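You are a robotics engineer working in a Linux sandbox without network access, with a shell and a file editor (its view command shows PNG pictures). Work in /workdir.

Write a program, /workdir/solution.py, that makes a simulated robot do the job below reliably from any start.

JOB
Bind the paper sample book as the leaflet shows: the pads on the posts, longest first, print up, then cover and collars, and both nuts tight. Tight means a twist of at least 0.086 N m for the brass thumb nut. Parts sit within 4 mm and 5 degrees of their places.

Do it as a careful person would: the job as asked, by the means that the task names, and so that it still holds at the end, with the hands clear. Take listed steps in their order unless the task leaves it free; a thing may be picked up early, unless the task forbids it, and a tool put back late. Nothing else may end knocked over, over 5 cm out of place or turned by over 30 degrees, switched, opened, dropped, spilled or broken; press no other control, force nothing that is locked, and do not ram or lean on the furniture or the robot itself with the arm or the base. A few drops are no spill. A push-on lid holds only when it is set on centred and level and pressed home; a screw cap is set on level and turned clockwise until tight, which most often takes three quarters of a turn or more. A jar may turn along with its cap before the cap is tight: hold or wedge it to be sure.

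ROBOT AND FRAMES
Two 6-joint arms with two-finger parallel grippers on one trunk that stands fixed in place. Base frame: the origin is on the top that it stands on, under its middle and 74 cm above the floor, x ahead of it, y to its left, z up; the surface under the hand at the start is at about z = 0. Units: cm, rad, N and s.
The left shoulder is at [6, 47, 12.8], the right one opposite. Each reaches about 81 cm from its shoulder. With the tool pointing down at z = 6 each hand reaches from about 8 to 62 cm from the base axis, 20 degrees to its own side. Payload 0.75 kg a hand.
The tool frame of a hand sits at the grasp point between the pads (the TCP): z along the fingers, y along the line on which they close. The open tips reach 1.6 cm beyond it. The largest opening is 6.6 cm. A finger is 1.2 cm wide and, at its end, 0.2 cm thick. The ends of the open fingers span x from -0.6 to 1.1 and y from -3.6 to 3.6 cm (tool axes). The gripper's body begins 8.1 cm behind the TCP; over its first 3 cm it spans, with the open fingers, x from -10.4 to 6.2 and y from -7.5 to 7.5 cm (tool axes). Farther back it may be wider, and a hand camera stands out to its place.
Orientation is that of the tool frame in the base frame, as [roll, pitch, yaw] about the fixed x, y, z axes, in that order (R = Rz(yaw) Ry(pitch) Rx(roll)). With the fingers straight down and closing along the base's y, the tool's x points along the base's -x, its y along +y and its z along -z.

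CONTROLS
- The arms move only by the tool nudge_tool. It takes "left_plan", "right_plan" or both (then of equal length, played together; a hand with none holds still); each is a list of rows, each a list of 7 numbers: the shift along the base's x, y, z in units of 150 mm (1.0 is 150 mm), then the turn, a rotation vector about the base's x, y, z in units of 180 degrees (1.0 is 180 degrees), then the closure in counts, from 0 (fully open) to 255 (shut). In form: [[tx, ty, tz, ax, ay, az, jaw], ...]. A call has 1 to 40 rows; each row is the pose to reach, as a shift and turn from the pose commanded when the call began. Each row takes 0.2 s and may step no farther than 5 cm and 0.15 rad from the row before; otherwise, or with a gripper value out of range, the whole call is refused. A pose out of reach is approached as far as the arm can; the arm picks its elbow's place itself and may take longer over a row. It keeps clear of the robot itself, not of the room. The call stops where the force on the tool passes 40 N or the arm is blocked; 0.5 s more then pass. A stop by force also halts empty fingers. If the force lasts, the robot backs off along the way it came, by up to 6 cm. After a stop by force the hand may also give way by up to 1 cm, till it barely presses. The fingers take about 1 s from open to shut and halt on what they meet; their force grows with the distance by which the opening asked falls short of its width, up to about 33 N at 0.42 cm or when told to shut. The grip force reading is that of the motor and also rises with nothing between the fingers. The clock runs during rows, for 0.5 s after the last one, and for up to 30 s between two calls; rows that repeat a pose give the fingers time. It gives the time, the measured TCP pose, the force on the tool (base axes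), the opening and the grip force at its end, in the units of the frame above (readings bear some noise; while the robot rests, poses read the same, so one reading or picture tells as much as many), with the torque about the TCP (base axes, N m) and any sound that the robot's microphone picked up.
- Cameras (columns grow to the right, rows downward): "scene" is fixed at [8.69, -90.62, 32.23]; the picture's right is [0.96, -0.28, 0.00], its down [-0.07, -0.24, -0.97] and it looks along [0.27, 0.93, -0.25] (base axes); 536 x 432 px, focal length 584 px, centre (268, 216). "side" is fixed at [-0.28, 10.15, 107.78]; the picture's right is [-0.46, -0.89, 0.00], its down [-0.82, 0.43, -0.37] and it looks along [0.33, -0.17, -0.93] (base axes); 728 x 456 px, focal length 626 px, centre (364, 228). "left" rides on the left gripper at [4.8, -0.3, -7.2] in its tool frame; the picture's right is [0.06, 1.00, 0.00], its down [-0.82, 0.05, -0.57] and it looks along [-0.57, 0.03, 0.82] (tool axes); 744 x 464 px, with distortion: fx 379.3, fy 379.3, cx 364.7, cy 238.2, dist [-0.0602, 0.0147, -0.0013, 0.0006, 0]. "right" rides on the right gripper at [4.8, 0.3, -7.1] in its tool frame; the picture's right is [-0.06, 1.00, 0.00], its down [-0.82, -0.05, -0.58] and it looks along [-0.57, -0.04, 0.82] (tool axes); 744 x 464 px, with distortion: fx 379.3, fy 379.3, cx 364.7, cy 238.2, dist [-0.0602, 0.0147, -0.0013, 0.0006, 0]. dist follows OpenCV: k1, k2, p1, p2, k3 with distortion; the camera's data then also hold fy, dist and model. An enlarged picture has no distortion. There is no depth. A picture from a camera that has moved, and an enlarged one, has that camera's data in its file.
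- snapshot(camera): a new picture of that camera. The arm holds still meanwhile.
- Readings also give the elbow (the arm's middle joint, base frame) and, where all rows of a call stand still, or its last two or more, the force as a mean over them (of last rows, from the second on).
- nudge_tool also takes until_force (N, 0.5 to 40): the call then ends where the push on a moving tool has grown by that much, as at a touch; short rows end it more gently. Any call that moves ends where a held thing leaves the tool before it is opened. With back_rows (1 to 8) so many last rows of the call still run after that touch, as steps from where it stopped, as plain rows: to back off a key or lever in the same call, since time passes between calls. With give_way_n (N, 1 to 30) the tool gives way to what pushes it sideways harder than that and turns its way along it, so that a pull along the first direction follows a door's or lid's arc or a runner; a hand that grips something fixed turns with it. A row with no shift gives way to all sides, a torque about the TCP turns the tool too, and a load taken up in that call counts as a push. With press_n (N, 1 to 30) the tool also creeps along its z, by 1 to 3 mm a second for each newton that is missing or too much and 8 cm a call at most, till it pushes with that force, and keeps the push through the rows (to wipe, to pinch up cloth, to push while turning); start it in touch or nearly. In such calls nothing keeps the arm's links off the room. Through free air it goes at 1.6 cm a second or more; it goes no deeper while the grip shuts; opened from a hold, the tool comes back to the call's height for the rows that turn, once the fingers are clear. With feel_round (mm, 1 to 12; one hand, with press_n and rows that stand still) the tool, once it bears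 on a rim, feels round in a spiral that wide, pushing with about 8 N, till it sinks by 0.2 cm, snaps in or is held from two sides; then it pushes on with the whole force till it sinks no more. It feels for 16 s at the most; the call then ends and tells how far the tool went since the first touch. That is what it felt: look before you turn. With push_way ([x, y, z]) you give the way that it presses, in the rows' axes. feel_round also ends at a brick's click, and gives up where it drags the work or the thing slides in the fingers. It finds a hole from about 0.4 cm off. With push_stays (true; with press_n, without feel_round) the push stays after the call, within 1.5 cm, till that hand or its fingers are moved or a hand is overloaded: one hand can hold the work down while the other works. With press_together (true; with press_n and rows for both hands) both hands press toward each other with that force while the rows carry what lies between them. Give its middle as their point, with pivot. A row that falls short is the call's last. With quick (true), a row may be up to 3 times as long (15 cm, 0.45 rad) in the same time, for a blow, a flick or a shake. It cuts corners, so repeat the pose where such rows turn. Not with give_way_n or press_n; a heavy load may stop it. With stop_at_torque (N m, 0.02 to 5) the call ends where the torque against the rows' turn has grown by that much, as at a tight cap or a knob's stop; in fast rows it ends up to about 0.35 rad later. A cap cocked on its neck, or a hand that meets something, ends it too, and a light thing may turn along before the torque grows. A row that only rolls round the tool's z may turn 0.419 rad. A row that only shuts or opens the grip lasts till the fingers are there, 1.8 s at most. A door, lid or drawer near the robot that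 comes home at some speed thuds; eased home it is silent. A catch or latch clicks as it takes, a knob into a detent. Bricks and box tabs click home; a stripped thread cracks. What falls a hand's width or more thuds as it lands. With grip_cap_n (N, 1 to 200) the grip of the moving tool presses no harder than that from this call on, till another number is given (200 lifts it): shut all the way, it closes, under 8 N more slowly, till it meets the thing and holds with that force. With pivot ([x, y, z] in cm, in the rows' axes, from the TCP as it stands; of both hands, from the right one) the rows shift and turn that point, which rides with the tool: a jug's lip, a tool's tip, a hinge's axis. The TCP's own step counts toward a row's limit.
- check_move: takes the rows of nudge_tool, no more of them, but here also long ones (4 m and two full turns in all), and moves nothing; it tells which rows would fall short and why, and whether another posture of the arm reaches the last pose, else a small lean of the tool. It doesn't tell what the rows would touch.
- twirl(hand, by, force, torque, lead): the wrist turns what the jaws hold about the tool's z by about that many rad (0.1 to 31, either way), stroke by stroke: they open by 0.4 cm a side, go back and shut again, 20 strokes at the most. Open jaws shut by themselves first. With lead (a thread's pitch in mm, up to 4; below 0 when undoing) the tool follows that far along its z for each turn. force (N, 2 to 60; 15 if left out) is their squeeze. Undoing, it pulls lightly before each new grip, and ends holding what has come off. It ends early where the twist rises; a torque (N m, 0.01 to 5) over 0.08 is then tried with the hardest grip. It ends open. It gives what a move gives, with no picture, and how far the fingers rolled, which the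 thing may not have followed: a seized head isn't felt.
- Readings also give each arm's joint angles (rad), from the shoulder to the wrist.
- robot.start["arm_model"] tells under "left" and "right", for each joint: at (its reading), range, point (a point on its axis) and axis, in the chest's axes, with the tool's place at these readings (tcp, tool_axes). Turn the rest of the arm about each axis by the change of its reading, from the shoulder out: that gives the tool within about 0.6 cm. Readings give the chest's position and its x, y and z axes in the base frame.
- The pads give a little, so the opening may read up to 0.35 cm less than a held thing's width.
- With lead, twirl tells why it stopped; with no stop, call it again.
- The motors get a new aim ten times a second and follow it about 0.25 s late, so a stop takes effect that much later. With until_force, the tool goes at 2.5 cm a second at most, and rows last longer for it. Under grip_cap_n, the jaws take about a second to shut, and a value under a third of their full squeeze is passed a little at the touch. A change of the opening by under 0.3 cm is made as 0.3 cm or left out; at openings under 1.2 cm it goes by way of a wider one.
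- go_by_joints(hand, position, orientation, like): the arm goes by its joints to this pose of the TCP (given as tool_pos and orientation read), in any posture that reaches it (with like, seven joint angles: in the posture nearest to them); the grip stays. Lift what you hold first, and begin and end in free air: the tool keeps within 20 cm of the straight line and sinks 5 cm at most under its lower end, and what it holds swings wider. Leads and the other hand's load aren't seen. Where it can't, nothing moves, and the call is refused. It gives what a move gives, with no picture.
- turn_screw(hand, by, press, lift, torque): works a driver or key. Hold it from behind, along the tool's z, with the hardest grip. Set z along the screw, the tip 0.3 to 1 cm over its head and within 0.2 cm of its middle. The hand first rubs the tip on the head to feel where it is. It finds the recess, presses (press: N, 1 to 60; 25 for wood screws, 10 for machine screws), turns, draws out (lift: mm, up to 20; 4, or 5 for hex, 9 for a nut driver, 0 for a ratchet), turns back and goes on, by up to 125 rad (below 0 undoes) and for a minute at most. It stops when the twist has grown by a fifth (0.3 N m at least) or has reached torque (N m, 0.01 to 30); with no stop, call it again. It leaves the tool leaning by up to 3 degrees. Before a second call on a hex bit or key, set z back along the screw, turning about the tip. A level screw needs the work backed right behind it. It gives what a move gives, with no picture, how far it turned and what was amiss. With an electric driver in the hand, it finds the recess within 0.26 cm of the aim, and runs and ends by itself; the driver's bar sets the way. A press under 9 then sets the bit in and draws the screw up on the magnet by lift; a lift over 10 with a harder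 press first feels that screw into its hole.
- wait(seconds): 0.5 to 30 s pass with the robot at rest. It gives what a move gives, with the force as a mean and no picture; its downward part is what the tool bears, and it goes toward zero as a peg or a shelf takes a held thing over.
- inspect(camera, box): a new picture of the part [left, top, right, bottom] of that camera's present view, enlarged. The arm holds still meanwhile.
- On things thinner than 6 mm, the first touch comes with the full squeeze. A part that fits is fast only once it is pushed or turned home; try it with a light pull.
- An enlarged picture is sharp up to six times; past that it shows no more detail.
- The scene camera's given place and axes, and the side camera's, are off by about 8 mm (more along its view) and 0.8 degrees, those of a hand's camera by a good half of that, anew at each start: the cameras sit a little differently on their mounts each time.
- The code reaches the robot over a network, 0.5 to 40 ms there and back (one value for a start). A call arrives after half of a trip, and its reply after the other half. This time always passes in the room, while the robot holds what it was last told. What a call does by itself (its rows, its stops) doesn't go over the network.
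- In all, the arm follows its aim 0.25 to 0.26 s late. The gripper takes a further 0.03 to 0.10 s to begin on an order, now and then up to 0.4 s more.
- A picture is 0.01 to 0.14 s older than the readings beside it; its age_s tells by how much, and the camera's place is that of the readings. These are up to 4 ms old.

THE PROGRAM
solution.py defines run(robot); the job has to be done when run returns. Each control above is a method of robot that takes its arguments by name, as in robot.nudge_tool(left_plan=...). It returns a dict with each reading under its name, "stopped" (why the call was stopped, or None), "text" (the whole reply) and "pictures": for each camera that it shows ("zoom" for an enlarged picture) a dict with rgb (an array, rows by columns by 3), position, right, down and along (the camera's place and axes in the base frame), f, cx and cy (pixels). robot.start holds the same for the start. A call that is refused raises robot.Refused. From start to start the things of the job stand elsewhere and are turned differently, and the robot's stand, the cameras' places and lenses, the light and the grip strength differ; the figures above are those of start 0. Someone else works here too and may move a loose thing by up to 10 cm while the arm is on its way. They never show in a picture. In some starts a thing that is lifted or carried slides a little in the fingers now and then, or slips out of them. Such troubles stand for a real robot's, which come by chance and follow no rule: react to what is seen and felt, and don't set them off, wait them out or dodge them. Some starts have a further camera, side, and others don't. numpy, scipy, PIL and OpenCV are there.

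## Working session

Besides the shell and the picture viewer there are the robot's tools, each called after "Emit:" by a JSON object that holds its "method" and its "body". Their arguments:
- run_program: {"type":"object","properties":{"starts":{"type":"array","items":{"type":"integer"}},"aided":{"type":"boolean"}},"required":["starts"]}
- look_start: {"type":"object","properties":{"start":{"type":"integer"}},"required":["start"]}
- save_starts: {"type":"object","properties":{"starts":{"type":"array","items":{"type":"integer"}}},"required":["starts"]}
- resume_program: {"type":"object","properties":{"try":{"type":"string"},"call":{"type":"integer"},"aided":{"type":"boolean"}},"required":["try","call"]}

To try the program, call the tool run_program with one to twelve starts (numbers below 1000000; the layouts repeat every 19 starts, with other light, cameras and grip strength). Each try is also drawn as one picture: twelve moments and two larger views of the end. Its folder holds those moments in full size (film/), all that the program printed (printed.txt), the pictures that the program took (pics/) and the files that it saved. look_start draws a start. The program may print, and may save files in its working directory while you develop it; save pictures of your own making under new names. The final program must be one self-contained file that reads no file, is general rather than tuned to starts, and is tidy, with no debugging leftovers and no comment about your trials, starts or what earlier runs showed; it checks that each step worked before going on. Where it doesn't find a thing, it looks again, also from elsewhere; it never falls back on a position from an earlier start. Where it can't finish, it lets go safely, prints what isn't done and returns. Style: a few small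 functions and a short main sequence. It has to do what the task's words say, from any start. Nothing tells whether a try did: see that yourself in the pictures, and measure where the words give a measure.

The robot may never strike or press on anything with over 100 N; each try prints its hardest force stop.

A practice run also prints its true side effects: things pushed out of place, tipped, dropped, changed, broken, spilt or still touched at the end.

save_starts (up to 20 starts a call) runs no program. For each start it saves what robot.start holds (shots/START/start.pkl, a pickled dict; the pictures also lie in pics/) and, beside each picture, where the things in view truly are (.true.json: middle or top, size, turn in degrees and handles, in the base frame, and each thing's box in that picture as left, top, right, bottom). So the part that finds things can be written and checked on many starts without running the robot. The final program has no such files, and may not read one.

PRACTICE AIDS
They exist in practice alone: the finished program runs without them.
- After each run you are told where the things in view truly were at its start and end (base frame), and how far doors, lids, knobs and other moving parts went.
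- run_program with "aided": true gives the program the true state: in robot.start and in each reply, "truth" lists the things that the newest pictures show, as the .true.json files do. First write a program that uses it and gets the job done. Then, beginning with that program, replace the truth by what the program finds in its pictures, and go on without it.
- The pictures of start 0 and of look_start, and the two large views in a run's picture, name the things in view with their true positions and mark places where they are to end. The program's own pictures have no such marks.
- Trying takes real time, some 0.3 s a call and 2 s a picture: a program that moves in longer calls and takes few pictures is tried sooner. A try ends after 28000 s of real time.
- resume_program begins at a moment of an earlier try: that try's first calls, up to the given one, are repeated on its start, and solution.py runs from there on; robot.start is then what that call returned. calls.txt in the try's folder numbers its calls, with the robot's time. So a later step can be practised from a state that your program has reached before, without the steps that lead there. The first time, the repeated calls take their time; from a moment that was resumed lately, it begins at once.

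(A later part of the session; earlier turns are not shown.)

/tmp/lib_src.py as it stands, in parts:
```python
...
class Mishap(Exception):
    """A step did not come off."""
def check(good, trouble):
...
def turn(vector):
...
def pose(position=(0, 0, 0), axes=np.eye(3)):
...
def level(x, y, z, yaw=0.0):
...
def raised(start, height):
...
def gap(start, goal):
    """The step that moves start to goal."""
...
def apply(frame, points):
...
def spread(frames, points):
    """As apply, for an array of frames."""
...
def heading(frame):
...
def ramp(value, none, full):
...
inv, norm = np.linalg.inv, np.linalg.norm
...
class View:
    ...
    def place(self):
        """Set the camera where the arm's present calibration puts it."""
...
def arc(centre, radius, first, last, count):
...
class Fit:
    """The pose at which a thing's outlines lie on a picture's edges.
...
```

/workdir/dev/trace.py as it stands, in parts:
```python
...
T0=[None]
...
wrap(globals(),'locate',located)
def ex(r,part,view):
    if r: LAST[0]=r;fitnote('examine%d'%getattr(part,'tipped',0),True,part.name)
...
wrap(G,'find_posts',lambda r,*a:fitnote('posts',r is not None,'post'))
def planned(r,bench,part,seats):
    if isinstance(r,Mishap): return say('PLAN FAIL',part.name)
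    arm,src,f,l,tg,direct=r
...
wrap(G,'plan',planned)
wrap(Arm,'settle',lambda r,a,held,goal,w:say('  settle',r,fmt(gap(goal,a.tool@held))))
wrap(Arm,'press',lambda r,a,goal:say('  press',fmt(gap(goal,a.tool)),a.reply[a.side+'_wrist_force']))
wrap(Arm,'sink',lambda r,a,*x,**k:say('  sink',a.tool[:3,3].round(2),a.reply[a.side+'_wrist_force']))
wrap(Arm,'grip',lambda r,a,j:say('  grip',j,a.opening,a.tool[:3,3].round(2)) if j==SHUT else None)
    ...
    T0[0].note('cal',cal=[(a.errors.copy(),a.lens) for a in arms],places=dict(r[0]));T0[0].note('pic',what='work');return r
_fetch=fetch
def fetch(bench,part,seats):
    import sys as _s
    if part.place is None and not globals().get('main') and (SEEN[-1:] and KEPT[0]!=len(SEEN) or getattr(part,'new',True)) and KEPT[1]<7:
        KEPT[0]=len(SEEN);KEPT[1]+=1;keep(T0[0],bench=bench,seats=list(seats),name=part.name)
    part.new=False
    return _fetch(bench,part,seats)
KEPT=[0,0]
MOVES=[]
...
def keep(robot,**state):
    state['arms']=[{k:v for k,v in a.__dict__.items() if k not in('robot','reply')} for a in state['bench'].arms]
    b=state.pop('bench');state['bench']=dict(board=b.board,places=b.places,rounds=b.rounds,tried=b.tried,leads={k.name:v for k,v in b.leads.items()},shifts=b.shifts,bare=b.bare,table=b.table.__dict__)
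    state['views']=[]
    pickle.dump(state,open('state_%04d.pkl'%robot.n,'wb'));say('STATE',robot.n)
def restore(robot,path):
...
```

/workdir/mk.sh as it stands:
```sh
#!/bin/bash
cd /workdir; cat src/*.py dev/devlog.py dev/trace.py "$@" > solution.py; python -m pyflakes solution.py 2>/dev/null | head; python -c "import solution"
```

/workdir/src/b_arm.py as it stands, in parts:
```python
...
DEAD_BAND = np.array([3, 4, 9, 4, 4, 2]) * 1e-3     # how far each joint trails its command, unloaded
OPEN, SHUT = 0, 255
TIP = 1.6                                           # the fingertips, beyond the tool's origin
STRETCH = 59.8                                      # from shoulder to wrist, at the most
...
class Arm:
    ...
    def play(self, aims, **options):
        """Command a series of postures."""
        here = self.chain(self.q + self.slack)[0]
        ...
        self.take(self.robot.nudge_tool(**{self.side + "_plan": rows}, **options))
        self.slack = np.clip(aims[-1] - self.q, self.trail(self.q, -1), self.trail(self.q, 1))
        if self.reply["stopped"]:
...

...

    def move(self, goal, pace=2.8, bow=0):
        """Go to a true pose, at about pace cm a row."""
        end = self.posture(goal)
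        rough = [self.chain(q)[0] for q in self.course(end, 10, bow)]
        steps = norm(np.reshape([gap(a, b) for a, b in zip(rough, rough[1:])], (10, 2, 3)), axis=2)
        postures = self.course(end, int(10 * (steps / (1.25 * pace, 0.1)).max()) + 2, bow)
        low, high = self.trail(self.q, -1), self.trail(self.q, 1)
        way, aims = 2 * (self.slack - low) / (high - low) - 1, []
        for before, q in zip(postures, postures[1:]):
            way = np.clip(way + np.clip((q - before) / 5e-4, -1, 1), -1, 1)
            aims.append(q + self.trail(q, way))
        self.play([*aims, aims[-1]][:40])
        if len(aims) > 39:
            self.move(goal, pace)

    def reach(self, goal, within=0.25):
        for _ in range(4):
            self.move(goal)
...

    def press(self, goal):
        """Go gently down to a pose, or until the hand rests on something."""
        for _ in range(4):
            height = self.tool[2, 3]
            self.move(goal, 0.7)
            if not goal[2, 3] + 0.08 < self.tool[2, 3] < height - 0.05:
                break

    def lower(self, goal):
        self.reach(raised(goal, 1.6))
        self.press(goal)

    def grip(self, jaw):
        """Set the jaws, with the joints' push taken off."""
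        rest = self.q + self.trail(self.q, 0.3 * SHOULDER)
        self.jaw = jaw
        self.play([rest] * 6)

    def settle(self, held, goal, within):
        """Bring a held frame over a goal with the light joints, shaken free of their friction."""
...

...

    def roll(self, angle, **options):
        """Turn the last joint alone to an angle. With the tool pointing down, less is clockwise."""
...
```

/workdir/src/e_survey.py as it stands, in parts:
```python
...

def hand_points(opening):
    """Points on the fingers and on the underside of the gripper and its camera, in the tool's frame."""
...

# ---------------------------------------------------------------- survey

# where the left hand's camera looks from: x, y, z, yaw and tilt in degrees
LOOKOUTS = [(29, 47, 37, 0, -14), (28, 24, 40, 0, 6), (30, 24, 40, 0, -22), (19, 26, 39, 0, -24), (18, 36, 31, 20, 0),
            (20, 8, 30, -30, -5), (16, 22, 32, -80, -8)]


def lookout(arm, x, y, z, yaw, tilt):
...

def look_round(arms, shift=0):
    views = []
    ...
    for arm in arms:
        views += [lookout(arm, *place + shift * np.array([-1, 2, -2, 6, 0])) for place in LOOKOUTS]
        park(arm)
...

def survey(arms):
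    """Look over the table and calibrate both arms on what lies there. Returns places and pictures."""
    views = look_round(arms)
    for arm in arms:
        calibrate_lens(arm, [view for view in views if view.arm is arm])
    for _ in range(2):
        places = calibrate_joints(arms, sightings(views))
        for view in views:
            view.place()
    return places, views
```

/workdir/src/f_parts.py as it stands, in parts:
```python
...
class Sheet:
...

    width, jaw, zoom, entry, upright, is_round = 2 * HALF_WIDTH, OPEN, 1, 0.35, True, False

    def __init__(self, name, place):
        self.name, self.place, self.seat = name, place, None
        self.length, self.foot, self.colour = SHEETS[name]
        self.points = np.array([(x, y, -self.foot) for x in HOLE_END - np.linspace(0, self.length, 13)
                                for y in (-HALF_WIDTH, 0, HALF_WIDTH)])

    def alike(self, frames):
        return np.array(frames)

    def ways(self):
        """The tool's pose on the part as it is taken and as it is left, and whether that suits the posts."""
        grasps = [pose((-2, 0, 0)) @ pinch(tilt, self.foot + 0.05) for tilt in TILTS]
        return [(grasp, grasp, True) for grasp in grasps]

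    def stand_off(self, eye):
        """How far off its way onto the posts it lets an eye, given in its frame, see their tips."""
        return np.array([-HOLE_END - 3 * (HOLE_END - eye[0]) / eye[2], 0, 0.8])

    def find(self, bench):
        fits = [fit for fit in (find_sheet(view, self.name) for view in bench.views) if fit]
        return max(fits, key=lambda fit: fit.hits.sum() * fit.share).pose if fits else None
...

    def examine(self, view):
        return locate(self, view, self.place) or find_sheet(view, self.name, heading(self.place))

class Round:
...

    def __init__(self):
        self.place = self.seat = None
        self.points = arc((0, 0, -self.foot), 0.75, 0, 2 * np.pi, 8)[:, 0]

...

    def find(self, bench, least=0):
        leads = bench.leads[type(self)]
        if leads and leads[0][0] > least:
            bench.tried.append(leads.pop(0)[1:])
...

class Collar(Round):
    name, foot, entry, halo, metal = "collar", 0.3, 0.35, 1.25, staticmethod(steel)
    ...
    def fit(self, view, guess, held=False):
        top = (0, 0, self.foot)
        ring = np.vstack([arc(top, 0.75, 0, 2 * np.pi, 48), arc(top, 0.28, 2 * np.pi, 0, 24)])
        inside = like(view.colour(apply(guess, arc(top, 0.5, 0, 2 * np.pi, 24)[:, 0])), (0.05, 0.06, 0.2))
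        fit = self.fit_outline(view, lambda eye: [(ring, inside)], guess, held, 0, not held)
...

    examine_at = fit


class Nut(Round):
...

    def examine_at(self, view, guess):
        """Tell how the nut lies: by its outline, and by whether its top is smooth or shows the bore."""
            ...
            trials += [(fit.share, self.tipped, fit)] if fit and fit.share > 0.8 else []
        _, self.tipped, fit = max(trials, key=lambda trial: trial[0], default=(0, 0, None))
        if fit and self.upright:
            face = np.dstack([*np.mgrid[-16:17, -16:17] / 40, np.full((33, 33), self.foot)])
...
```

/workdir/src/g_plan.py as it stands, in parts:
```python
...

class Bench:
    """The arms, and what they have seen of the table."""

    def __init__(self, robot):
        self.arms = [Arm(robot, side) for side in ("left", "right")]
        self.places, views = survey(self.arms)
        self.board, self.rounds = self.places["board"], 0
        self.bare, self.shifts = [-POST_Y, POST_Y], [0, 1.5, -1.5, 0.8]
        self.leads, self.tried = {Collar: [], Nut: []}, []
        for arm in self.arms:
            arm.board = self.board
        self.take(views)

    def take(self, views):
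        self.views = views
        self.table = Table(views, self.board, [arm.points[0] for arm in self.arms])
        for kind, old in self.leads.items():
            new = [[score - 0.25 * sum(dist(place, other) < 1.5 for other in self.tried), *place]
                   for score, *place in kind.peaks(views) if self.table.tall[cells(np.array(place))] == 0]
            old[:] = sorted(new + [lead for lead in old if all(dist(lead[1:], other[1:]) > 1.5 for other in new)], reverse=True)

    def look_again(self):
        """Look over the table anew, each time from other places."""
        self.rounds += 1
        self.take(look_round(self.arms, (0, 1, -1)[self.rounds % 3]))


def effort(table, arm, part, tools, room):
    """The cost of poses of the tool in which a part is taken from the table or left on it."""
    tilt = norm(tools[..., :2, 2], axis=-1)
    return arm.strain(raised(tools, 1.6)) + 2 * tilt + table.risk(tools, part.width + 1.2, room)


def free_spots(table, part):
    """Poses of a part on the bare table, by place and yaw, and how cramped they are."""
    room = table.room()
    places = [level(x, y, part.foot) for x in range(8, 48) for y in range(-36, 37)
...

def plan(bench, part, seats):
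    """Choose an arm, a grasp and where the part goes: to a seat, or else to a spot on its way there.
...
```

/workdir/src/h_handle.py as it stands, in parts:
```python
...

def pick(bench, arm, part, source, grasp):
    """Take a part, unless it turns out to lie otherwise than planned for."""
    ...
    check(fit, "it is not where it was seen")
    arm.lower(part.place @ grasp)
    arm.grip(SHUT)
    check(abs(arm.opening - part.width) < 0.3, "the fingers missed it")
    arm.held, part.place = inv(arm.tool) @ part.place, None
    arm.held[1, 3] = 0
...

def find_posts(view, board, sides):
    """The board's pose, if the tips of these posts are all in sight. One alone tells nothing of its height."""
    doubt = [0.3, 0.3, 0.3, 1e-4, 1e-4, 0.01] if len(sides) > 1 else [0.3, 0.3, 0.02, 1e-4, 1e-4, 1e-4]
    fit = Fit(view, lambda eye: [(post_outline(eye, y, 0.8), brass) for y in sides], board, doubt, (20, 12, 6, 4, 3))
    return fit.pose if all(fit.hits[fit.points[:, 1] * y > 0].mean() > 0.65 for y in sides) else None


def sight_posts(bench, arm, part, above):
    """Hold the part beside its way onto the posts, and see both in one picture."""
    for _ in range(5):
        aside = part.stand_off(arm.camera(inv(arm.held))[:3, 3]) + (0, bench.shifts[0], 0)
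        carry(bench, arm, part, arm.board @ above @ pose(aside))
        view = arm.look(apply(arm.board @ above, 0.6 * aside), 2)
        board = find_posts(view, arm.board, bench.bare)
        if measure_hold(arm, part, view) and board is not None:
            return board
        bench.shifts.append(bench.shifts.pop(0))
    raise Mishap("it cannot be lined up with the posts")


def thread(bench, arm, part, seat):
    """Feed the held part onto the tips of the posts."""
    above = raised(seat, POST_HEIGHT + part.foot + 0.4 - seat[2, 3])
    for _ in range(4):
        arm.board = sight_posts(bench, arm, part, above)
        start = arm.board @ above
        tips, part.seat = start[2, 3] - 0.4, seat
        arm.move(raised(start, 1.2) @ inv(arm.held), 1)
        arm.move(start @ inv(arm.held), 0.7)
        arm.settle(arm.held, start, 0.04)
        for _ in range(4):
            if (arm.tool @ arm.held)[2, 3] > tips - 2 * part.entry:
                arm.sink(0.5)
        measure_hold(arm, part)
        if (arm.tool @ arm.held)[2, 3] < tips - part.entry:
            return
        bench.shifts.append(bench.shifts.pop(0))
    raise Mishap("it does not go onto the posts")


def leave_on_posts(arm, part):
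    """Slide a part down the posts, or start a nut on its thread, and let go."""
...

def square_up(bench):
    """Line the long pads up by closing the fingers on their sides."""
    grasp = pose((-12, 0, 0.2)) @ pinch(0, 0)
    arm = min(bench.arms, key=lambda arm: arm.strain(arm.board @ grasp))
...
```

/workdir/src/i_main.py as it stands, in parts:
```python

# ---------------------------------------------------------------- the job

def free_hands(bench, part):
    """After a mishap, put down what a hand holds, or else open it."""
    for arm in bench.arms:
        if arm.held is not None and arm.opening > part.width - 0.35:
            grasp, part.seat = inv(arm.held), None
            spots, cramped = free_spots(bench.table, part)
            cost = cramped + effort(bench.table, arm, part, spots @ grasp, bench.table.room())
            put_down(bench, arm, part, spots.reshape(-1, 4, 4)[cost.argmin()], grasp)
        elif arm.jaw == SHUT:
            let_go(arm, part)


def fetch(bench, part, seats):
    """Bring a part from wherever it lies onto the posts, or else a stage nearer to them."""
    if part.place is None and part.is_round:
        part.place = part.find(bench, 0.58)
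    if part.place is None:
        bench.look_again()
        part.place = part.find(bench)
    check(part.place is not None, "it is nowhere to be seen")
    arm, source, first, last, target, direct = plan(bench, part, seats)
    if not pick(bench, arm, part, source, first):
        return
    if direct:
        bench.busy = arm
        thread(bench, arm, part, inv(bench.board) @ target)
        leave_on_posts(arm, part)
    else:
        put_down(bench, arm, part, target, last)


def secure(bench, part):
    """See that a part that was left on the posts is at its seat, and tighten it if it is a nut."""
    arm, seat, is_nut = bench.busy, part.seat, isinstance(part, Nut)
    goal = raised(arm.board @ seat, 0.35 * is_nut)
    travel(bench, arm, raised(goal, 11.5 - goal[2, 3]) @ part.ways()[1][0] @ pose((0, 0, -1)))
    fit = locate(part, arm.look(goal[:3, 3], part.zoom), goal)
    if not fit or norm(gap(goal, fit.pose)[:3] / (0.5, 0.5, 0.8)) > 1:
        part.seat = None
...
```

View /workdir/v.png

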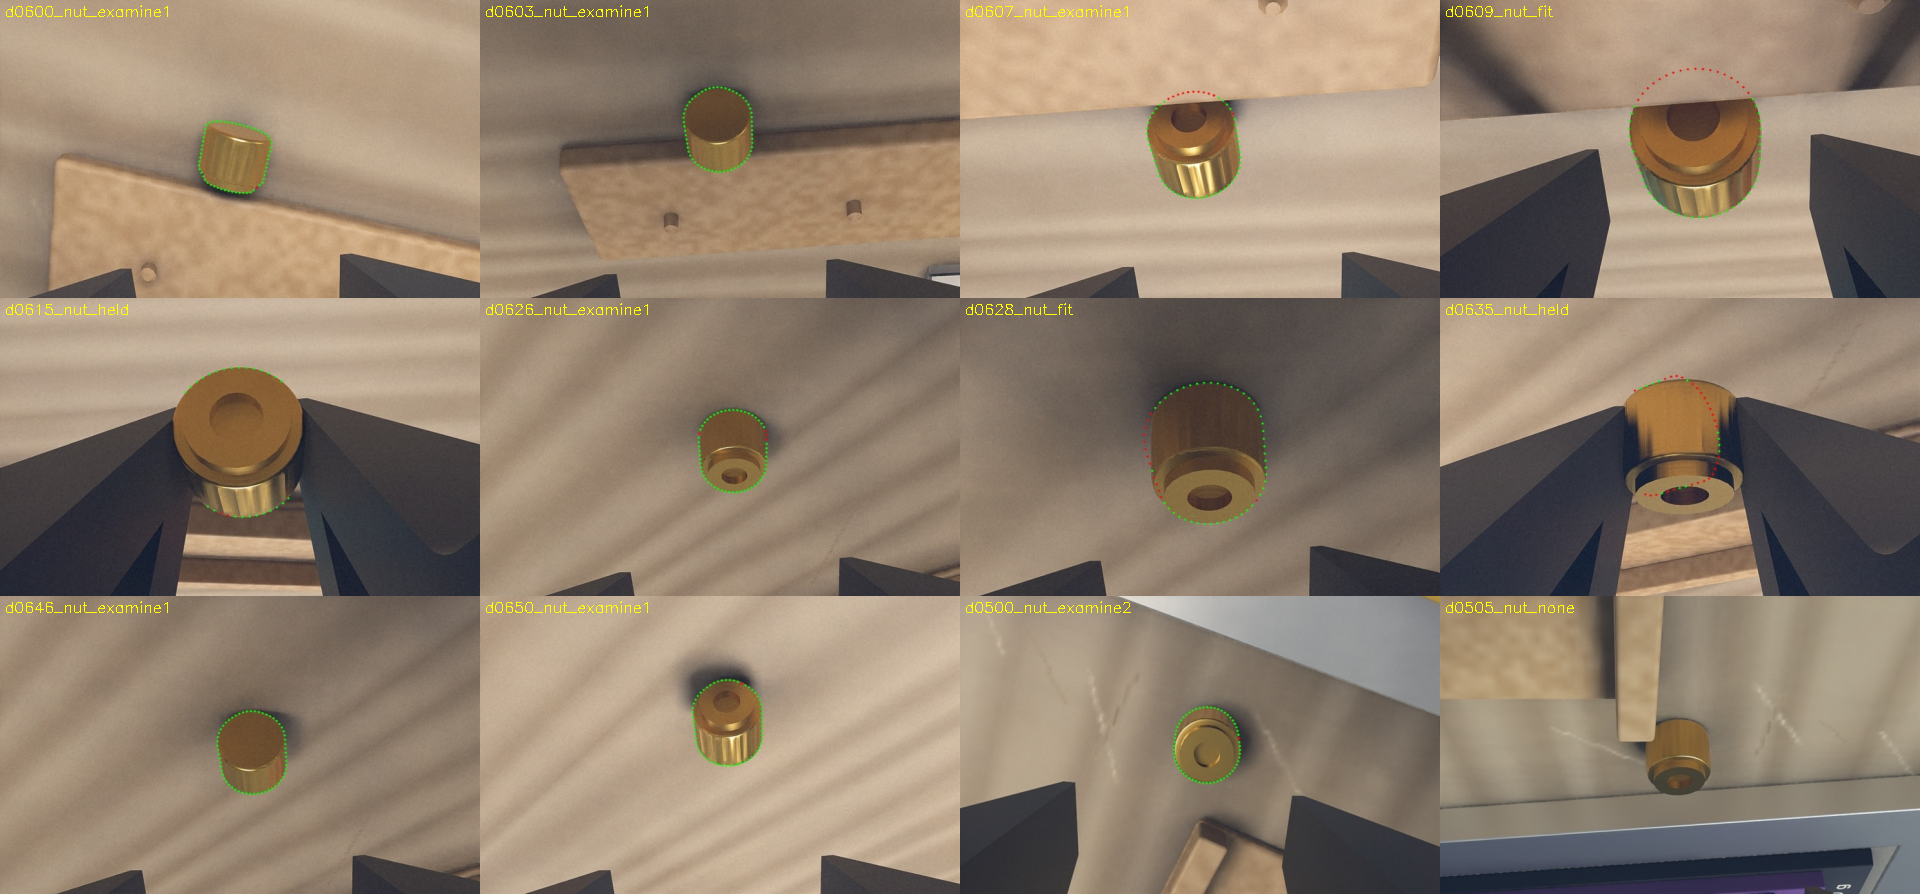

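```bash
cd /workdir && grep -B3 -A3 PRINT runs/025_start66/trace.txt | cut -c1-140 | head -14; awk '/PLAN collar/{p=1} p' runs/025_start67/trace.txt | grep -B12 -m1 PRINT | cut -c1-120;  grep -E "PLAN nut|PRINT|examine" runs/025_start73/trace.txt | tail -8| cut -c1-140; cat an40.py; cat an44.py
```

```text
[267] PLAN orange pad left from [12.   6.   0.6] -45.0 tilt 0.0 to [40.1 10.   5.2] 0.0 True
[272]   fit ok 1.00 [ 0.2 -0.2  0.6] [ 0.1  0.4 -0.1] at [12.02  5.98  0.66]
[274]   fit BAD 0.00 [-10. -10.   0.] [-0.  0. -0.] at [11.02  4.98  0.66]
[274] PRINT orange pad: it is not where it was seen
[274] STATE 274
[306] PRINT orange pad: it is nowhere to be seen
[306] STATE 306
[336] PLAN orange pad left from [ 7.2 11.5  0.5] -45.0 tilt 0.0 to [40.1 10.   5.2] 0.0 True
[339]   fit ok 1.00 [ 1.  -1.   1.5] [-0.4  0.7  0.1] at [ 7.31 11.38  0.67]
--
[717]   roll -0.2 [40.25  8.28  9.38] [2.3, -3.4, -0.1] [0.13, 0.18, -0.09] STOP
[723]   twist 0.145 q5 -0.39
[729]   twist 0.16 q5 -0.60
[732] PRINT The book is bound.
[396]   grip 255 1.33 [48.21 -1.79  1.86]
[398]   held ok 0.85 [-0.1  0.3  0.4] [0.1 0.4 0. ] at [48.16 -2.08  4.09]
[401]   posts BAD 1.00 [ 0.1 -0.6 -0.1] [ 0.  -0.  -0.1] at [40.49 -5.07  1.05]
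[401]   held ok 0.82 [-0.1  0.1  0.1] [-0.1  0.1  0. ] at [41.25 -7.25 12.39]
[403]   posts BAD 0.91 [-0.1 -0.2  0.4] [-0.  -0.   0.1] at [40.48 -5.03  1.1 ]
[403]   held ok 0.86 [-0.1  0.1  0.1] [ 0.2 -0.1 -0. ] at [41.95 -6.11  9.92]
[406]   posts BAD 1.00 [ 0.2 -0.4 -1.5] [ 0.  -0.  -0.3] at [40.51 -5.06  0.91]
[406]   held ok 0.86 [-0. -0. -0.] [-0.   0.1  0. ] at [40.17 -7.65 10.09]
[409]   posts BAD 1.00 [ 0.2 -0.5 -0.3] [ 0.  -0.  -0.1] at [40.5  -5.06  1.03]
[409]   held ok 0.83 [-0.1  0.1  0.2] [ 0.3 -0.6 -0. ] at [41.7  -6.49 10.99]
[411]   posts BAD 0.93 [ 0.2 -0.3 -0.4] [ 0. -0. -0.] at [40.51 -5.05  1.01]
[411]   held ok 0.86 [ 0.2 -0.2 -0.2] [-0.2  0.3  0. ] at [41.2  -7.26 10.63]
[411] PRINT collar: it cannot be lined up with the posts
[617] PLAN nut left from [49.5 21.2  0.6] 30.0 tilt 0.0 to [40.6  8.6  8.1] 1.0 True
[620]   examine none
[620] PRINT nut: it is not where it was seen
[620] PLAN nut left from [49.2 12.   0.6] -90.0 tilt 24.0 to [40.  28.   0.6] -15.0 False
[623]   examine0 ok 1.00 [ 1.5 -0.5  2.2] [-0.  0. -0.] at [49.15 11.95  0.82]
[637] PLAN nut left from [40.  28.   0.6] -15.0 tilt 0.0 to [40.6  8.6  8.1] 1.0 True
[641]   examine0 ok 1.00 [0.4 0.2 0.8] [0. 0. 0.] at [40.04 28.02  0.68]
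[728] PRINT The book is bound.
from dev.util import *
S=lib()
run=sys.argv[1]
L,arms,V,places=surveyed(S,run,['survey'])
T=S.Table(V,places['board'],[a.points[0] for a in arms])
m=S.mosaic(V,0.3);im=np.uint8(np.clip(np.exp(m@np.linalg.inv(S.TONES))*150,0,255))[...,::-1].copy()
im2=im.copy();im2[T.taken]=im2[T.taken]//2+np.uint8([0,0,100]);im2[T.tall>0]=im2[T.tall>0]//2
cv2.imwrite('v.png',cv2.resize(np.vstack([im[:280][::-1,::-1],im2[:280][::-1,::-1]]),None,fx=1.6,fy=1.6))
from dev.util import *
from dev.layouts import all_layouts
S=lib()
LY=all_layouts()
def truth(l,name):
    P=[]
    for s,T in LY[l].items():
        for t in T:
            if name in t['name'] and all(np.hypot(*(np.array(t['centre'][:2])-p))>1 for p in P): P.append(np.array(t['centre'][:2]))
    return P
def bench(run):
    L,arms,V,places=surveyed(S,run,['survey'])
    b=S.Bench.__new__(S.Bench);b.arms=arms;b.places=places;b.board=places["board"];b.leads={S.Collar:[],S.Nut:[]};b.tried=[];b.take(V);return b
RUNS=[r for r in sorted(glob.glob('runs/011*')+glob.glob('runs/024*'))]
if __name__=='__main__':
  for run in RUNS:
    try: b=bench(run)
    except Exception as e: print(run,'skip',repr(e)[:50]);continue
    l=int(run.split('start')[1])%19
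    for K in (S.Collar,S.Nut):
        p=K();T=truth(l,p.name)
        radius = S.CELL * np.hypot(*np.mgrid[-8:9, -8:9])
        inner, outer = radius < 0.7, abs(radius - p.halo) < 0.25
        score = cv2.filter2D(S.mosaic(b.views, 1.5 * p.foot, p.metal), -1, inner / inner.sum() - outer / outer.sum())
        P=[q for q in p.peaks(b.views) if b.table.tall[S.cells(q)]==0]
        print(run[-2:],l,p.name[:3],len(T),' '.join(('*%.2f'%score[S.cells(q)] if any(np.hypot(*(q-t))<1.5 for t in T) else '%.2f(%d,%d)'%(score[S.cells(q)],*q)) for q in P[:6]),len(P))
```

```bash
cd /workdir && cp -r src src_v4 && cat dev/sub.py && cat > ed1.py <<'E'
from dev.sub import sub
import re
def between(f,a,b,new):
    s=open(f).read();i=s.index(a);j=s.index(b,i) if b else len(s);open(f,'w').write(s[:i]+new+s[j:])
f='src/b_arm.py'
sub(f,'''        """Command a series of postures."""''','''        """Command a series of postures. The slack is what the joints then lack of the last one."""''')
sub(f,"self.slack = np.clip(aims[-1] - self.q, self.trail(self.q, -1), self.trail(self.q, 1))","self.slack = aims[-1] - self.q")
between(f,"    def move(self","    def reach(",'''    def move(self, goal, pace=2.8, bow=0):
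        """Go to a true pose, at about pace cm a row. Returns the slack that friction does not explain."""
        end = self.posture(goal)
        rough = [self.chain(q)[0] for q in self.course(end, 10, bow)]
        steps = norm(np.reshape([gap(a, b) for a, b in zip(rough, rough[1:])], (10, 2, 3)), axis=2)
        postures = self.course(end, int(10 * (steps / (1.25 * pace, 0.1)).max()) + 2, bow)
        low, high = self.trail(self.q, -1), self.trail(self.q, 1)
        way, aims = np.clip(2 * (self.slack - low) / (high - low) - 1, -1, 1), []
        for q, step in zip(postures, np.diff([2 * postures[0] - postures[1], *postures], axis=0)):
            way = np.clip(way + np.clip(step / 5e-4, -1, 1), -1, 1)
            aims.append(q + self.trail(q, way))
        self.play([*aims, aims[-1]][:40])
        excess = self.slack - np.clip(self.slack, self.trail(self.q, -1), self.trail(self.q, 1))
        self.slack -= excess
        return self.move(goal, pace) if len(aims) > 39 else excess

''')
between(f,"    def press(self","    def lower(",'''    def press(self, goal):
        """Go gently down to a pose, or until the hand rests on something."""
        push = 0
        for _ in range(4):
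            height = self.tool[2, 3]
            push += self.move(goal, 0.7)
            if not goal[2, 3] + 0.08 < self.tool[2, 3] < height - 0.05:
                break
        self.slack += np.clip(push, -0.03, 0.03)

''')
between(f,"    def settle(self","    def roll(",'''    def hover(self, goal, height):
        """Take the posture for a pose, but with the tool lifted above it by the shoulder."""
        q = self.posture(goal)
        self.move(self.true(q + SHOULDER * height / self.true(q)[1][2, 1])[0], 1)

    def sink(self, height):
        """Lower what is held to a height by the shoulder alone, which leaves the wrist's aim as it is."""
        for _ in range(4):
            depth = (self.tool @ self.held)[2, 3] - height
            if depth > 0.15:
                start = self.q + np.where(SHOULDER, np.maximum(self.trail(self.q, 1), self.slack), self.slack)
                angle = -min(0.6 * depth + 0.1, 0.7) / self.true(self.q)[1][2, 1]
                self.play([start + SHOULDER * part * angle for part in np.linspace(0, 1, 5)])

    def settle(self, goal):
        """Bring what is held over a goal with the wrist's joints, shaken free of their friction."""
        for _ in range(10):
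            tool, joints = self.true(self.q)
            miss = gap(tool @ self.held, goal)[[0, 1, 5]]
            if norm(miss * (1, 1, 1.8)) < 0.04:
                break
            joints[:3] += np.cross(joints[3:].T, tool[:3, :3] @ self.held[:3, 3]).T
            aim = self.q + self.slack + np.r_[0, 0, 0, np.linalg.solve(joints[[0, 1, 5], 3:], miss)]
            self.play([aim + part * SHAKE for part in (1, -0.75, 0.55, -0.4, 0.25, -0.1, 0)])

''')
sub(f,"OPEN, SHUT = 0, 255\n","SHAKE = np.array([0, 0, 0, 18, 18, 10]) * 1e-3\nOPEN, SHUT = 0, 255\n")
between(f,"    def grip(self","    def hover(",'''    def grip(self, jaw):
        """Set the jaws, with the joints' push taken off."""
        rest = self.q + self.trail(self.q, 0.3 * SHOULDER)
        self.jaw = jaw
        self.play([rest + (self.q + self.slack - rest) * part for part in (0.4, 0, 0, 0, 0, 0)])

''')
f='src/e_survey.py'
between(f,"def hand_points(","\n\n# ---------------------------------------------------------------- survey",'''def footprint(frame, back, front, half):
    x, y = np.moveaxis((GRID - frame[:2, 3]) @ frame[:2, :2], -1, 0)
    return (back < x) & (x < front) & (abs(y) < half)


def hand_points(opening):
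    """Points on the fingers and under the gripper's rail, camera and bracket, in the tool's frame."""
    fingers = [(x * (0.6 + 0.3 * up) + 0.2, side * (opening / 2 + out * (0.25 + 0.5 * up)), TIP - up)
               for x in (-1, 1) for side in (-1, 1) for out in (0, 1) for up in (0, 0.6, 1.2, 2.4, 4, 6)]
    rail = [(x, y, -8.1) for x in (-3, -1, 1, 3) for y in np.linspace(-7.5, 7.5, 8)]
    camera = [(x, y, -6.8) for x in (4, 6.2) for y in (-1.5, 0, 1.5)]
    bracket = [(x, y, -8.5) for x in (-10.4, -8.5, -6.5, -4.5) for y in (-3, -1, 1, 3)]
    return np.array(fingers + rail + camera + bracket)


class Table:
    """Where the table is taken up, and how high."""

    def __init__(self, views, board, bases):
        red, blue, _ = np.moveaxis(cv2.GaussianBlur(mosaic(views, 0.3), (0, 0), 1), -1, 0)
        self.taken = (red - blue > 0.09) | (red - blue < -0.13) | (abs(red + 0.4 * blue) > 0.06) | (red == 0)
        solid = cv2.morphologyEx(np.uint8(self.taken & (GRID[..., 0] > 50)), cv2.MORPH_CLOSE, np.ones((5, 5)))
        behind = np.maximum.accumulate(cv2.morphologyEx(solid, cv2.MORPH_OPEN, np.ones((36, 36))), 0)
        self.board, self.tall = board, 3.0 * behind + 1.75 * CELL * np.cumsum(behind, 0)
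        for centre, radius, height in [((0, 0), 5, 5), ((0, 0), 3, 20)] + [(base[:2], 7.5, 20) for base in bases]:
            self.tall[norm(GRID - centre, axis=2) < radius] = height
        self.tall[footprint(board, -1, 1, POST_Y + 1)] = BOARD_TOP + POST_HEIGHT + 0.5
        self.taken |= (self.tall > 0) | (GRID[..., 0] < 0) | footprint(board, *PLATE)

    def pile_up(self, height):
        """Add the stack, as far as it has grown."""
        for (length, _, _), top in zip(SHEETS.values(), STACK[STACK < height]):
            under = footprint(self.board, HOLE_END - length, HOLE_END, HALF_WIDTH)
            self.tall = np.maximum(self.tall, under * (BOARD_TOP + top))
        self.near = cv2.dilate(self.tall, np.ones((7, 7)))

    def room(self, part=None):
        """How far each cell is from the nearest thing, but for a given part."""
        free = np.uint8(~self.taken)
        if part:
            outline = cv2.convexHull(np.transpose(cells(apply(part.place, part.points))[::-1]))
            cv2.polylines(cv2.fillPoly(free, [outline], 1), [outline], True, 1, 5)
        return CELL * cv2.distanceTransform(free * (self.tall == 0), cv2.DIST_L2, 5)

    def risk(self, tools, opening, room):
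        """How near poses of the hand come to things. Infinite where they meet a tall one."""
        points = spread(tools, hand_points(opening))
        index, z = cells(points), points[..., 2]
        crowded = (ramp(room[index], 1.0, 0) * ramp(z, 2.6, 1.4)).sum(-1) / 8
        grazing = ((self.near[index] > 0) & (self.near[index] + 0.5 > z)).sum(-1)
        return np.where((self.tall[index] > np.maximum(z + 0.2, 0)).any(-1), np.inf, crowded + 3 * np.sqrt(grazing))

    def clear_height(self, tools, points):
        """The height at which the tool, with these points on it, passes over everything on its way."""
        places = spread(tools, points)
        return (np.maximum(self.near[cells(places)], 2.2) + 1.6 - places[..., 2] + tools[:, 2:3, 3]).max()
''')
between(f,"def survey(",None,'''def survey(arms):
    """Look over the table and calibrate both arms on what lies there. Returns places and pictures."""
    views = []
    for shift in SHIFTS:
        views += look_round(arms, shift)
        sighted = [calibrate_lens(arm, [view for view in views if view.arm is arm]) for arm in arms]
        for _ in range(2):
            places = calibrate_joints(arms, sightings(views))
            for view in views:
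                view.place()
        if all(sighted) and "board" in places:
            break
    check("board" in places, "the back board is nowhere to be seen")
    return places, views
''')
sub(f,"(20, 8, 30, -30, -5), (16, 22, 32, -80, -8)]\n","(20, 8, 30, -30, -5), (16, 22, 32, -80, -8)]\nSHIFTS = np.outer([0, 1, -1], [-1, 2, -2, 6, 0])\n")
sub(f,"def look_round(arms, shift=0):","def look_round(arms, shift):")
sub(f,"*place + shift * np.array([-1, 2, -2, 6, 0]))","*place + shift)")
f='src/f_parts.py'
sub(f,"width, jaw, zoom, entry, upright, is_round = 2 * HALF_WIDTH, OPEN, 1, 0.35, True, False","width, jaw, zoom, entry, upright, is_round = 2 * HALF_WIDTH, OPEN, 1, 0.35, True, False")
sub(f,'''    def __init__(self, name, place):
        self.name, self.place, self.seat = name, place, None
        self.length, self.foot, self.colour = SHEETS[name]
''','''    def __init__(self, name, seats):
        self.name, self.seats, self.place, self.seat = name, seats, None, None
        self.length, self.foot, self.colour = SHEETS[name]
        self.top = (HOLE_END - self.length / 2, 0, 0)
''')
sub(f,'''        """The tool's pose on the part as it is taken and as it is left, and whether that suits the posts."""
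        grasps = [pose((-2, 0, 0)) @ pinch(tilt, self.foot + 0.05) for tilt in TILTS]
        return [(grasp, grasp, True) for grasp in grasps]
''','''        """The tool's pose on the part as it is taken and as it is left, and whether that suits the posts."""
        stands = [level(-2, 0, 0), level(-2, 0, 0, np.pi), level(HOLE_END + 1.5 - self.length, 0, 0)]
        grasps = [(stand @ pinch(tilt, self.foot + 0.05), stand is stands[0]) for stand in stands for tilt in TILTS]
        return [(grasp, grasp, suits) for grasp, suits in grasps]
''')
sub(f,'''    def __init__(self):
        self.place = self.seat = None
''','''    def __init__(self, seats):
        self.seats, self.place, self.seat, self.top = seats, None, None, (0, 0, self.foot)
''')
between(f,"    def examine(self, view):\n        for _, x","class Collar",'''    def examine(self, view, fit_at=None):
        for _, x, y in self.peaks([view])[:3]:
            fit = (fit_at or self.fit)(view, level(x, y, self.foot, heading(self.place)))
            if fit:
                return fit


''')
sub(f,"        top = (0, 0, self.foot)\n        ring = np.vstack([arc(top, 0.75, 0, 2 * np.pi, 48), arc(top, 0.28, 2 * np.pi, 0, 24)])","        ring = np.vstack([arc(self.top, 0.75, 0, 2 * np.pi, 48), arc(self.top, 0.28, 2 * np.pi, 0, 24)])")
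sub(f,"arc(top, 0.5,","arc(self.top, 0.5,")
sub(f,"    examine_at = fit\n","    classify = fit\n")
between(f,"    def examine_at(self, view, guess):","        _, self.tipped, fit",'''    def alike(self, frames):
        return np.array(frames) if self.tipped == 1 else super().alike(frames)

    def classify(self, view, guess):
        """Tell from above how the nut lies: by its outline, and by whether its top is smooth or shows the bore."""
        trials = []
        for self.tipped, yaw in [(0, 0), (2, 0)] + [(1, yaw) for yaw in TURNS[::2]]:
            fit = self.fit(view, guess @ level(0, 0, 0, yaw))
            trials += [(fit.share, self.tipped, fit)] if fit and fit.share > 0.8 else []
''')
sub(f,"        if fit and self.upright:","        if fit and self.tipped != 1:")
f='src/g_plan.py'
between(f,"class Bench","def effort",'''class Bench:
    """The arms, and what they have seen of the table."""

    def __init__(self, arms):
        self.arms = arms
        self.places, views = survey(arms)
        self.board, self.height, self.rounds = self.places["board"], 0, 0
        self.bare, self.shifts = [-POST_Y, POST_Y], [0, 1.5, -1.5, 0.8]
        self.leads, self.tried = {Collar: [], Nut: []}, []
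        for arm in arms:
            arm.board = self.board
        self.take(views)

    def take(self, views):
        self.views = views
        self.table = Table(views, self.board, [arm.points[0] for arm in self.arms])
        self.table.pile_up(self.height)
        for kind, old in self.leads.items():
            new = [[score - 0.25 * sum(dist(place, other) < 1.5 for other in self.tried), *place]
                   for score, *place in kind.peaks(views) if self.table.near[cells(np.array(place))] == 0]
            old[:] = sorted(new + [lead for lead in old if all(dist(lead[1:], other[1:]) > 1.5 for other in new)], reverse=True)

    def look_again(self):
        """Look over the table anew, each time from other places."""
        self.rounds += 1
        self.take(look_round(self.arms, SHIFTS[self.rounds % len(SHIFTS)]))

    def easiest(self, tools, cost):
        """The arm, and the one of these poses of its tool, that cost least."""
        costs = np.array([cost(arm) for arm in self.arms]).reshape(len(self.arms), -1)
        check(np.isfinite(costs.min()), "no hand can get at it")
        arm, tool = np.unravel_index(costs.argmin(), costs.shape)
        return self.arms[arm], tools.reshape(-1, 4, 4)[tool]


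''')
between(f,"def effort","def free_spots",'''def effort(table, arm, tools, opening, room):
    """The cost of poses of the tool down at the table."""
    return arm.strain(raised(tools, 1.6)) + 2 * norm(tools[..., :2, 2], axis=-1) + table.risk(tools, opening, room)


''')
between(f,"def plan(",None,'''def plan(bench, part):
    """Choose an arm, a grasp and where the part goes: to a seat, or else to a spot on its way there.

    Returns the arm, the part's frame, the grasps for taking and leaving it, the target and whether
    that is a seat, or None if no hand gets round the part.
    """
    table, ways = bench.table, [(arm, *way) for arm in bench.arms for way in part.ways()]
    sources, targets = part.alike([part.place]), bench.board @ part.alike(part.seats)
    room, opening = table.room(part), part.width + 1.2
    taking = np.array([effort(table, arm, sources @ first, opening, room) + (0 if suits or part.is_round else 4)
                       for arm, first, _, suits in ways])
    over = raised(targets, POST_HEIGHT + BOARD_TOP + part.foot + 0.4 - targets[0, 2, 3])
    leaving = np.array([arm.strain(over @ last) + heading(targets) ** 2 + (0 if suits else np.inf)
                        for arm, _, last, suits in ways])
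    direct = (taking.min(1) + leaving.min(1)).min() < taking.min() + 5
    if not direct:
        (targets, cramped), room = free_spots(table, part), table.room()
        useful = np.isfinite(leaving.min(1)) | (taking.min(1) < taking.min() + 2)
        there = np.array([effort(table, arm, targets @ last, opening, room) if use else cramped + np.inf
                          for (arm, _, last, _), use in zip(ways, useful)])
        if part.upright:
            onward = (there + leaving.min(1)[:, None, None]).min(0)
            onward = onward.min(1, keepdims=True) if part.is_round else onward
        else:
            onward = np.roll(there, len(TURNS) // 2, 2)
        leaving, targets = (there + onward + cramped).reshape(len(ways), -1), targets.reshape(-1, 4, 4)
    total = taking.min(1) + leaving.min(1)
    best = total.argmin()
    if np.isfinite(total[best]):
        arm, first, last, _ = ways[best]
        return arm, sources[taking[best].argmin()], first, last, targets[leaving[best].argmin()], direct
''')
f='src/h_handle.py'
between(f,"def pick(","    arm.lower(part.place",'''def tools_on(point, depth=0):
    """Poses of the tool with its tips at a point, by yaw and tilt."""
    return np.array([[level(*point, yaw) @ pinch(tilt, depth) for tilt in TILTS] for yaw in TURNS])


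def size_up(bench, part):
    """Look at a small part from as straight above as a hand can get."""
    tools = tools_on(part.place[:3, 3]) @ pose((0, 0, -9))
    cost = bench.table.risk(tools, 3, bench.table.room()) + 3 * abs(TILTS + 0.2)
    arm, tool = bench.easiest(tools, lambda arm: cost + arm.strain(tools))
    travel(bench, arm, tool)
    fit = part.examine(arm.look(part.place[:3, 3], part.zoom), part.classify)
    check(fit, "it is not where it was seen")
    part.place = fit.pose


def drag(bench, part):
    """Slide a part that no hand gets round out into the open, with the fingertips pressed on its top."""
    room, points = bench.table.room(part), apply(part.place, part.points)
    shifts = [turn((0, 0, way)) @ (5, 0, 0) for way in TURNS]
    shift = min(shifts, key=lambda shift: sum(ramp(room[cells(points + k * shift)], 3, 0).sum() for k in (0.2, 0.5, 1)))
    tools = tools_on(apply(part.place, part.top))
    arm, tool = bench.easiest(tools, lambda arm: sum(effort(bench.table, arm, pose(k * shift) @ tools, 0, room) for k in (0, 1)))
    travel(bench, arm, raised(tool, 4))
    arm.grip(SHUT)
    arm.lower(raised(tool, -0.4))
    arm.move(pose(shift) @ raised(tool, -0.8), 0.5)
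    arm.move(raised(arm.tool, 4), 1.5)
    arm.grip(part.jaw)
    part.place = None


def pick(bench, arm, part, source, grasp):
    """Take a part, unless it turns out to lie otherwise than planned for."""
    part.place = source
    travel(bench, arm, source @ grasp @ pose((0, 0, -9)))
    arm.grip(part.jaw)
    view = arm.look(source[:3, 3], part.zoom)
    fit = locate(part, view, source) or part.examine(view)
    if fit and norm(gap(source, fit.pose) * [1, 1, 1, 5, 5, 5]) > 2.5:
        part.place = fit.pose
        return False
    if fit:
        arm.move(raised(fit.pose @ grasp, 2))
        fit = locate(part, arm.look(fit.pose[:3, 3], part.zoom), fit.pose)
    check(fit, "it is not where it was seen")
    part.place = fit.pose
''')
sub(f,'''    check(abs(arm.opening - part.width) < 0.3, "the fingers missed it")
    arm.held, part.place''','''    check(abs(arm.opening - part.width) < 0.3, "the fingers missed it")
    arm.held, part.place''')
between(f,"def find_posts(","def leave_on_posts",'''def find_posts(view, board, sides):
    """The fit of the board, if the tips of these posts are all in sight. One alone tells nothing of its height."""
    doubt = [0.3, 0.3, 0.3, 1e-4, 1e-4, 0.01] if len(sides) > 1 else [0.3, 0.3, 0.02, 1e-4, 1e-4, 1e-4]
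    fit = Fit(view, lambda eye: [(post_outline(eye, y, 0.8), brass) for y in sides], board, doubt, (20, 12, 6, 4, 3))
    return fit if all(fit.hits[fit.points[:, 1] * y > 0].mean() > 0.65 for y in sides) else None


def sight_posts(bench, arm, part, above):
    """Hold the part beside its way onto the posts, and see both in one picture."""
    for _ in range(5):
        aside = part.stand_off(arm.camera(inv(arm.held))[:3, 3]) + (0, bench.shifts[0], 0)
        carry(bench, arm, part, arm.board @ above @ pose(aside))
        view = arm.look(apply(arm.board @ above, 0.6 * aside), 2)
        posts = find_posts(view, arm.board, bench.bare) or part.is_round and find_posts(view, arm.board, [above[1, 3]])
        if measure_hold(arm, part, view) and posts:
            return posts.pose
        bench.shifts.append(bench.shifts.pop(0))
    raise Mishap("it cannot be lined up with the posts")


def thread(bench, arm, part, seat):
    """Feed the held part onto the tips of the posts."""
    above = raised(seat, POST_HEIGHT + part.foot + 0.4 - seat[2, 3])
    for _ in range(4):
        arm.board = sight_posts(bench, arm, part, above)
        start = arm.board @ above
        tips, part.seat = start[2, 3] - 0.4, seat
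        arm.hover(start @ inv(arm.held), 1.7)
        arm.sink(start[2, 3])
        arm.settle(start)
        arm.sink(tips - 2 * part.entry - 0.15)
        measure_hold(arm, part)
        if (arm.tool @ arm.held)[2, 3] < tips - part.entry:
            return
        arm.grip(SHUT)
        arm.hover(arm.tool, 2)
        bench.shifts.append(bench.shifts.pop(0))
    raise Mishap("it does not go onto the posts")


''')
between(f,"\n\ndef square_up",None,"")
f='src/f_parts.py'
sub(f,"        return locate(self, view, self.place) or find_sheet(view, self.name, heading(self.place))","        return find_sheet(view, self.name, heading(self.place))")
sub(f,'''    def find(self, bench):
        fits''','''    def find(self, bench, sure=False):
        if sure:
            return bench.places.pop(self.name, None)
        fits''')
sub(f,'''    def find(self, bench, least=0):
        leads = bench.leads[type(self)]
        if leads and leads[0][0] > least:''','''    def find(self, bench, sure=False):
        leads = bench.leads[type(self)]
        if leads and leads[0][0] > 0.58 * sure:''')
open('src/i_main.py','w').write('''

# ---------------------------------------------------------------- the job

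def fetch(bench, part):
    """Bring a part from wherever it lies onto the posts, or else a stage nearer to them."""
    if part.place is None:
        part.place = part.find(bench, sure=True)
    if part.place is None:
        bench.look_again()
        part.place = part.find(bench)
    check(part.place is not None, "it is nowhere to be seen")
    if part.is_round:
        size_up(bench, part)
    way = plan(bench, part)
    if way is None:
        return drag(bench, part)
    arm, source, first, last, target, direct = way
    if not pick(bench, arm, part, source, first):
        return
    if direct:
        bench.busy = arm
        thread(bench, arm, part, inv(bench.board) @ target)
        leave_on_posts(arm, part)
    else:
        put_down(bench, arm, part, target, last)


def secure(bench, part):
    """See that a part that was left on the posts is at its seat, and tighten it if it is a nut."""
    arm, seat, is_nut = bench.busy, part.seat, isinstance(part, Nut)
    goal = raised(arm.board @ seat, 0.35 * is_nut)
    travel(bench, arm, raised(goal, 11.5 - goal[2, 3]) @ part.ways()[1][0] @ pose((0, 0, -1)))
    fit = locate(part, arm.look(goal[:3, 3], part.zoom), goal)
    if not fit or norm(gap(goal, fit.pose)[:3] / (0.5, 0.5, 0.8)) > 1:
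        part.seat = None
        raise Mishap("it is not at its place")
    if is_nut:
        tighten(arm, part, raised(goal, fit.pose[2, 3] - goal[2, 3]))
        bench.bare = [y for y in bench.bare if y * seat[1, 3] < 0]
    part.seats.pop(np.argmin([norm((other - seat)[:3, 3]) for other in part.seats]))
    bench.height = seat[2, 3] + 0.1
    bench.table.pile_up(bench.height)


def free_hands(bench, part):
    """After a mishap, put down what a hand holds, or else open it."""
    for arm in bench.arms:
        if arm.held is not None and arm.opening > part.width - 0.35:
            grasp, part.seat = inv(arm.held), None
            spots, cramped = free_spots(bench.table, part)
            cost = cramped + effort(bench.table, arm, spots @ grasp, part.width + 1.2, bench.table.room())
            put_down(bench, arm, part, spots.reshape(-1, 4, 4)[cost.argmin()], grasp)
        elif arm.jaw == SHUT:
            let_go(arm, part)


def install(bench, part):
    """Take a part as far towards its seat as can be done in one go. Tells whether it is there."""
    try:
        free_hands(bench, part)
        if part.seat is None:
            fetch(bench, part)
    except Mishap:
        part.place = None
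        raise
    if part.seat is not None:
        secure(bench, part)
        return True


def withdraw(arms, bench, parts):
    if bench and parts:
        free_hands(bench, parts[0])
    for arm in arms:
        park(arm)
    return True


def attempt(robot, name, tries, step, *arguments):
    """Repeat a step till it reports success, and tell of its mishaps."""
    for _ in range(tries):
        try:
            result = step(*arguments)
            if result:
                return result
        except (Mishap, robot.Refused) as mishap:
            print(f"{name}: {mishap}")


def run(robot):
    arms = [Arm(robot, side) for side in ("left", "right")]
    parts = [Sheet(name, [pose((0, 0, top))]) for name, top in zip(SHEETS, STACK)]
    for kind, height in ((Collar, 0.3), (Nut, 1.2)):
        seats = [pose((0, y, STACK[-1] + height)) for y in (-POST_Y, POST_Y)]
        parts += [kind(seats), kind(seats)]
    bench = attempt(robot, "survey", 2, Bench, arms)
    while bench and parts and attempt(robot, parts[0].name, 18, install, bench, parts[0]):
        parts.pop(0)
    attempt(robot, "hands", 3, withdraw, arms, bench, parts)
    print("Not done: " + ", ".join(part.name for part in parts) if parts else "The book is bound.")
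''')
f='dev/trace.py'
sub(f,"def ex(r,part,view):","def ex(r,part,view,*a):")
sub(f,"def planned(r,bench,part,seats):\n    if isinstance(r,Mishap): return say('PLAN FAIL',part.name)","def planned(r,bench,part):\n    if r is None or isinstance(r,Mishap): return say('PLAN FAIL',part.name,part.place[:3,3].round(1))")
sub(f,"lambda r,a,held,goal,w:say('  settle',r,fmt(gap(goal,a.tool@held)))","lambda r,a,goal:say('  settle',fmt(gap(goal,a.tool@a.held)))")
sub(f,"wrap(Arm,'sink',lambda r,a,*x,**k:say('  sink',a.tool[:3,3].round(2),a.reply[a.side+'_wrist_force']))","wrap(Arm,'sink',lambda r,a,h:say('  sink %.2f'%((a.tool@a.held)[2,3]-h),a.tool[:3,3].round(2),a.reply[a.side+'_wrist_force']))\nwrap(Arm,'hover',lambda r,a,g,h:say('  hover',fmt(gap(g,a.tool))))\nwrap(G,'drag',lambda r,b,p:say('DRAG',r))")
between(f,"_fetch=fetch","KEPT=[0,0]",'''_fetch=fetch
def fetch(bench,part):
    if part.place is None and (SEEN[-1:] and KEPT[0]!=len(SEEN) or part.is_round and getattr(part,'new',True)) and KEPT[1]<14:
        KEPT[0]=len(SEEN);KEPT[1]+=1;keep(T0[0],bench=bench,seats=list(part.seats),name=part.name)
    part.new=False
    return _fetch(bench,part)
''')
sub(f,"bare=b.bare,","bare=b.bare,height=b.height,")
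sub(f,"    pickle.dump(state,open('state_%04d.pkl'%robot.n,'wb'))","    state['bench']['table']={k:np.float32(v) if k in('tall','near') else v for k,v in state['bench']['table'].items()}\n    pickle.dump(state,open('state_%04d.pkl'%robot.n,'wb'))")
E
python ed1.py && ./mk.sh && df -h . | tail -1
```

```text
def sub(f,a,b):
    s=open(f).read(); assert s.count(a)==1,(f,a,s.count(a)); open(f,'w').write(s.replace(a,b))
/dev/vda        252G  4.4G   77G   6% /
```

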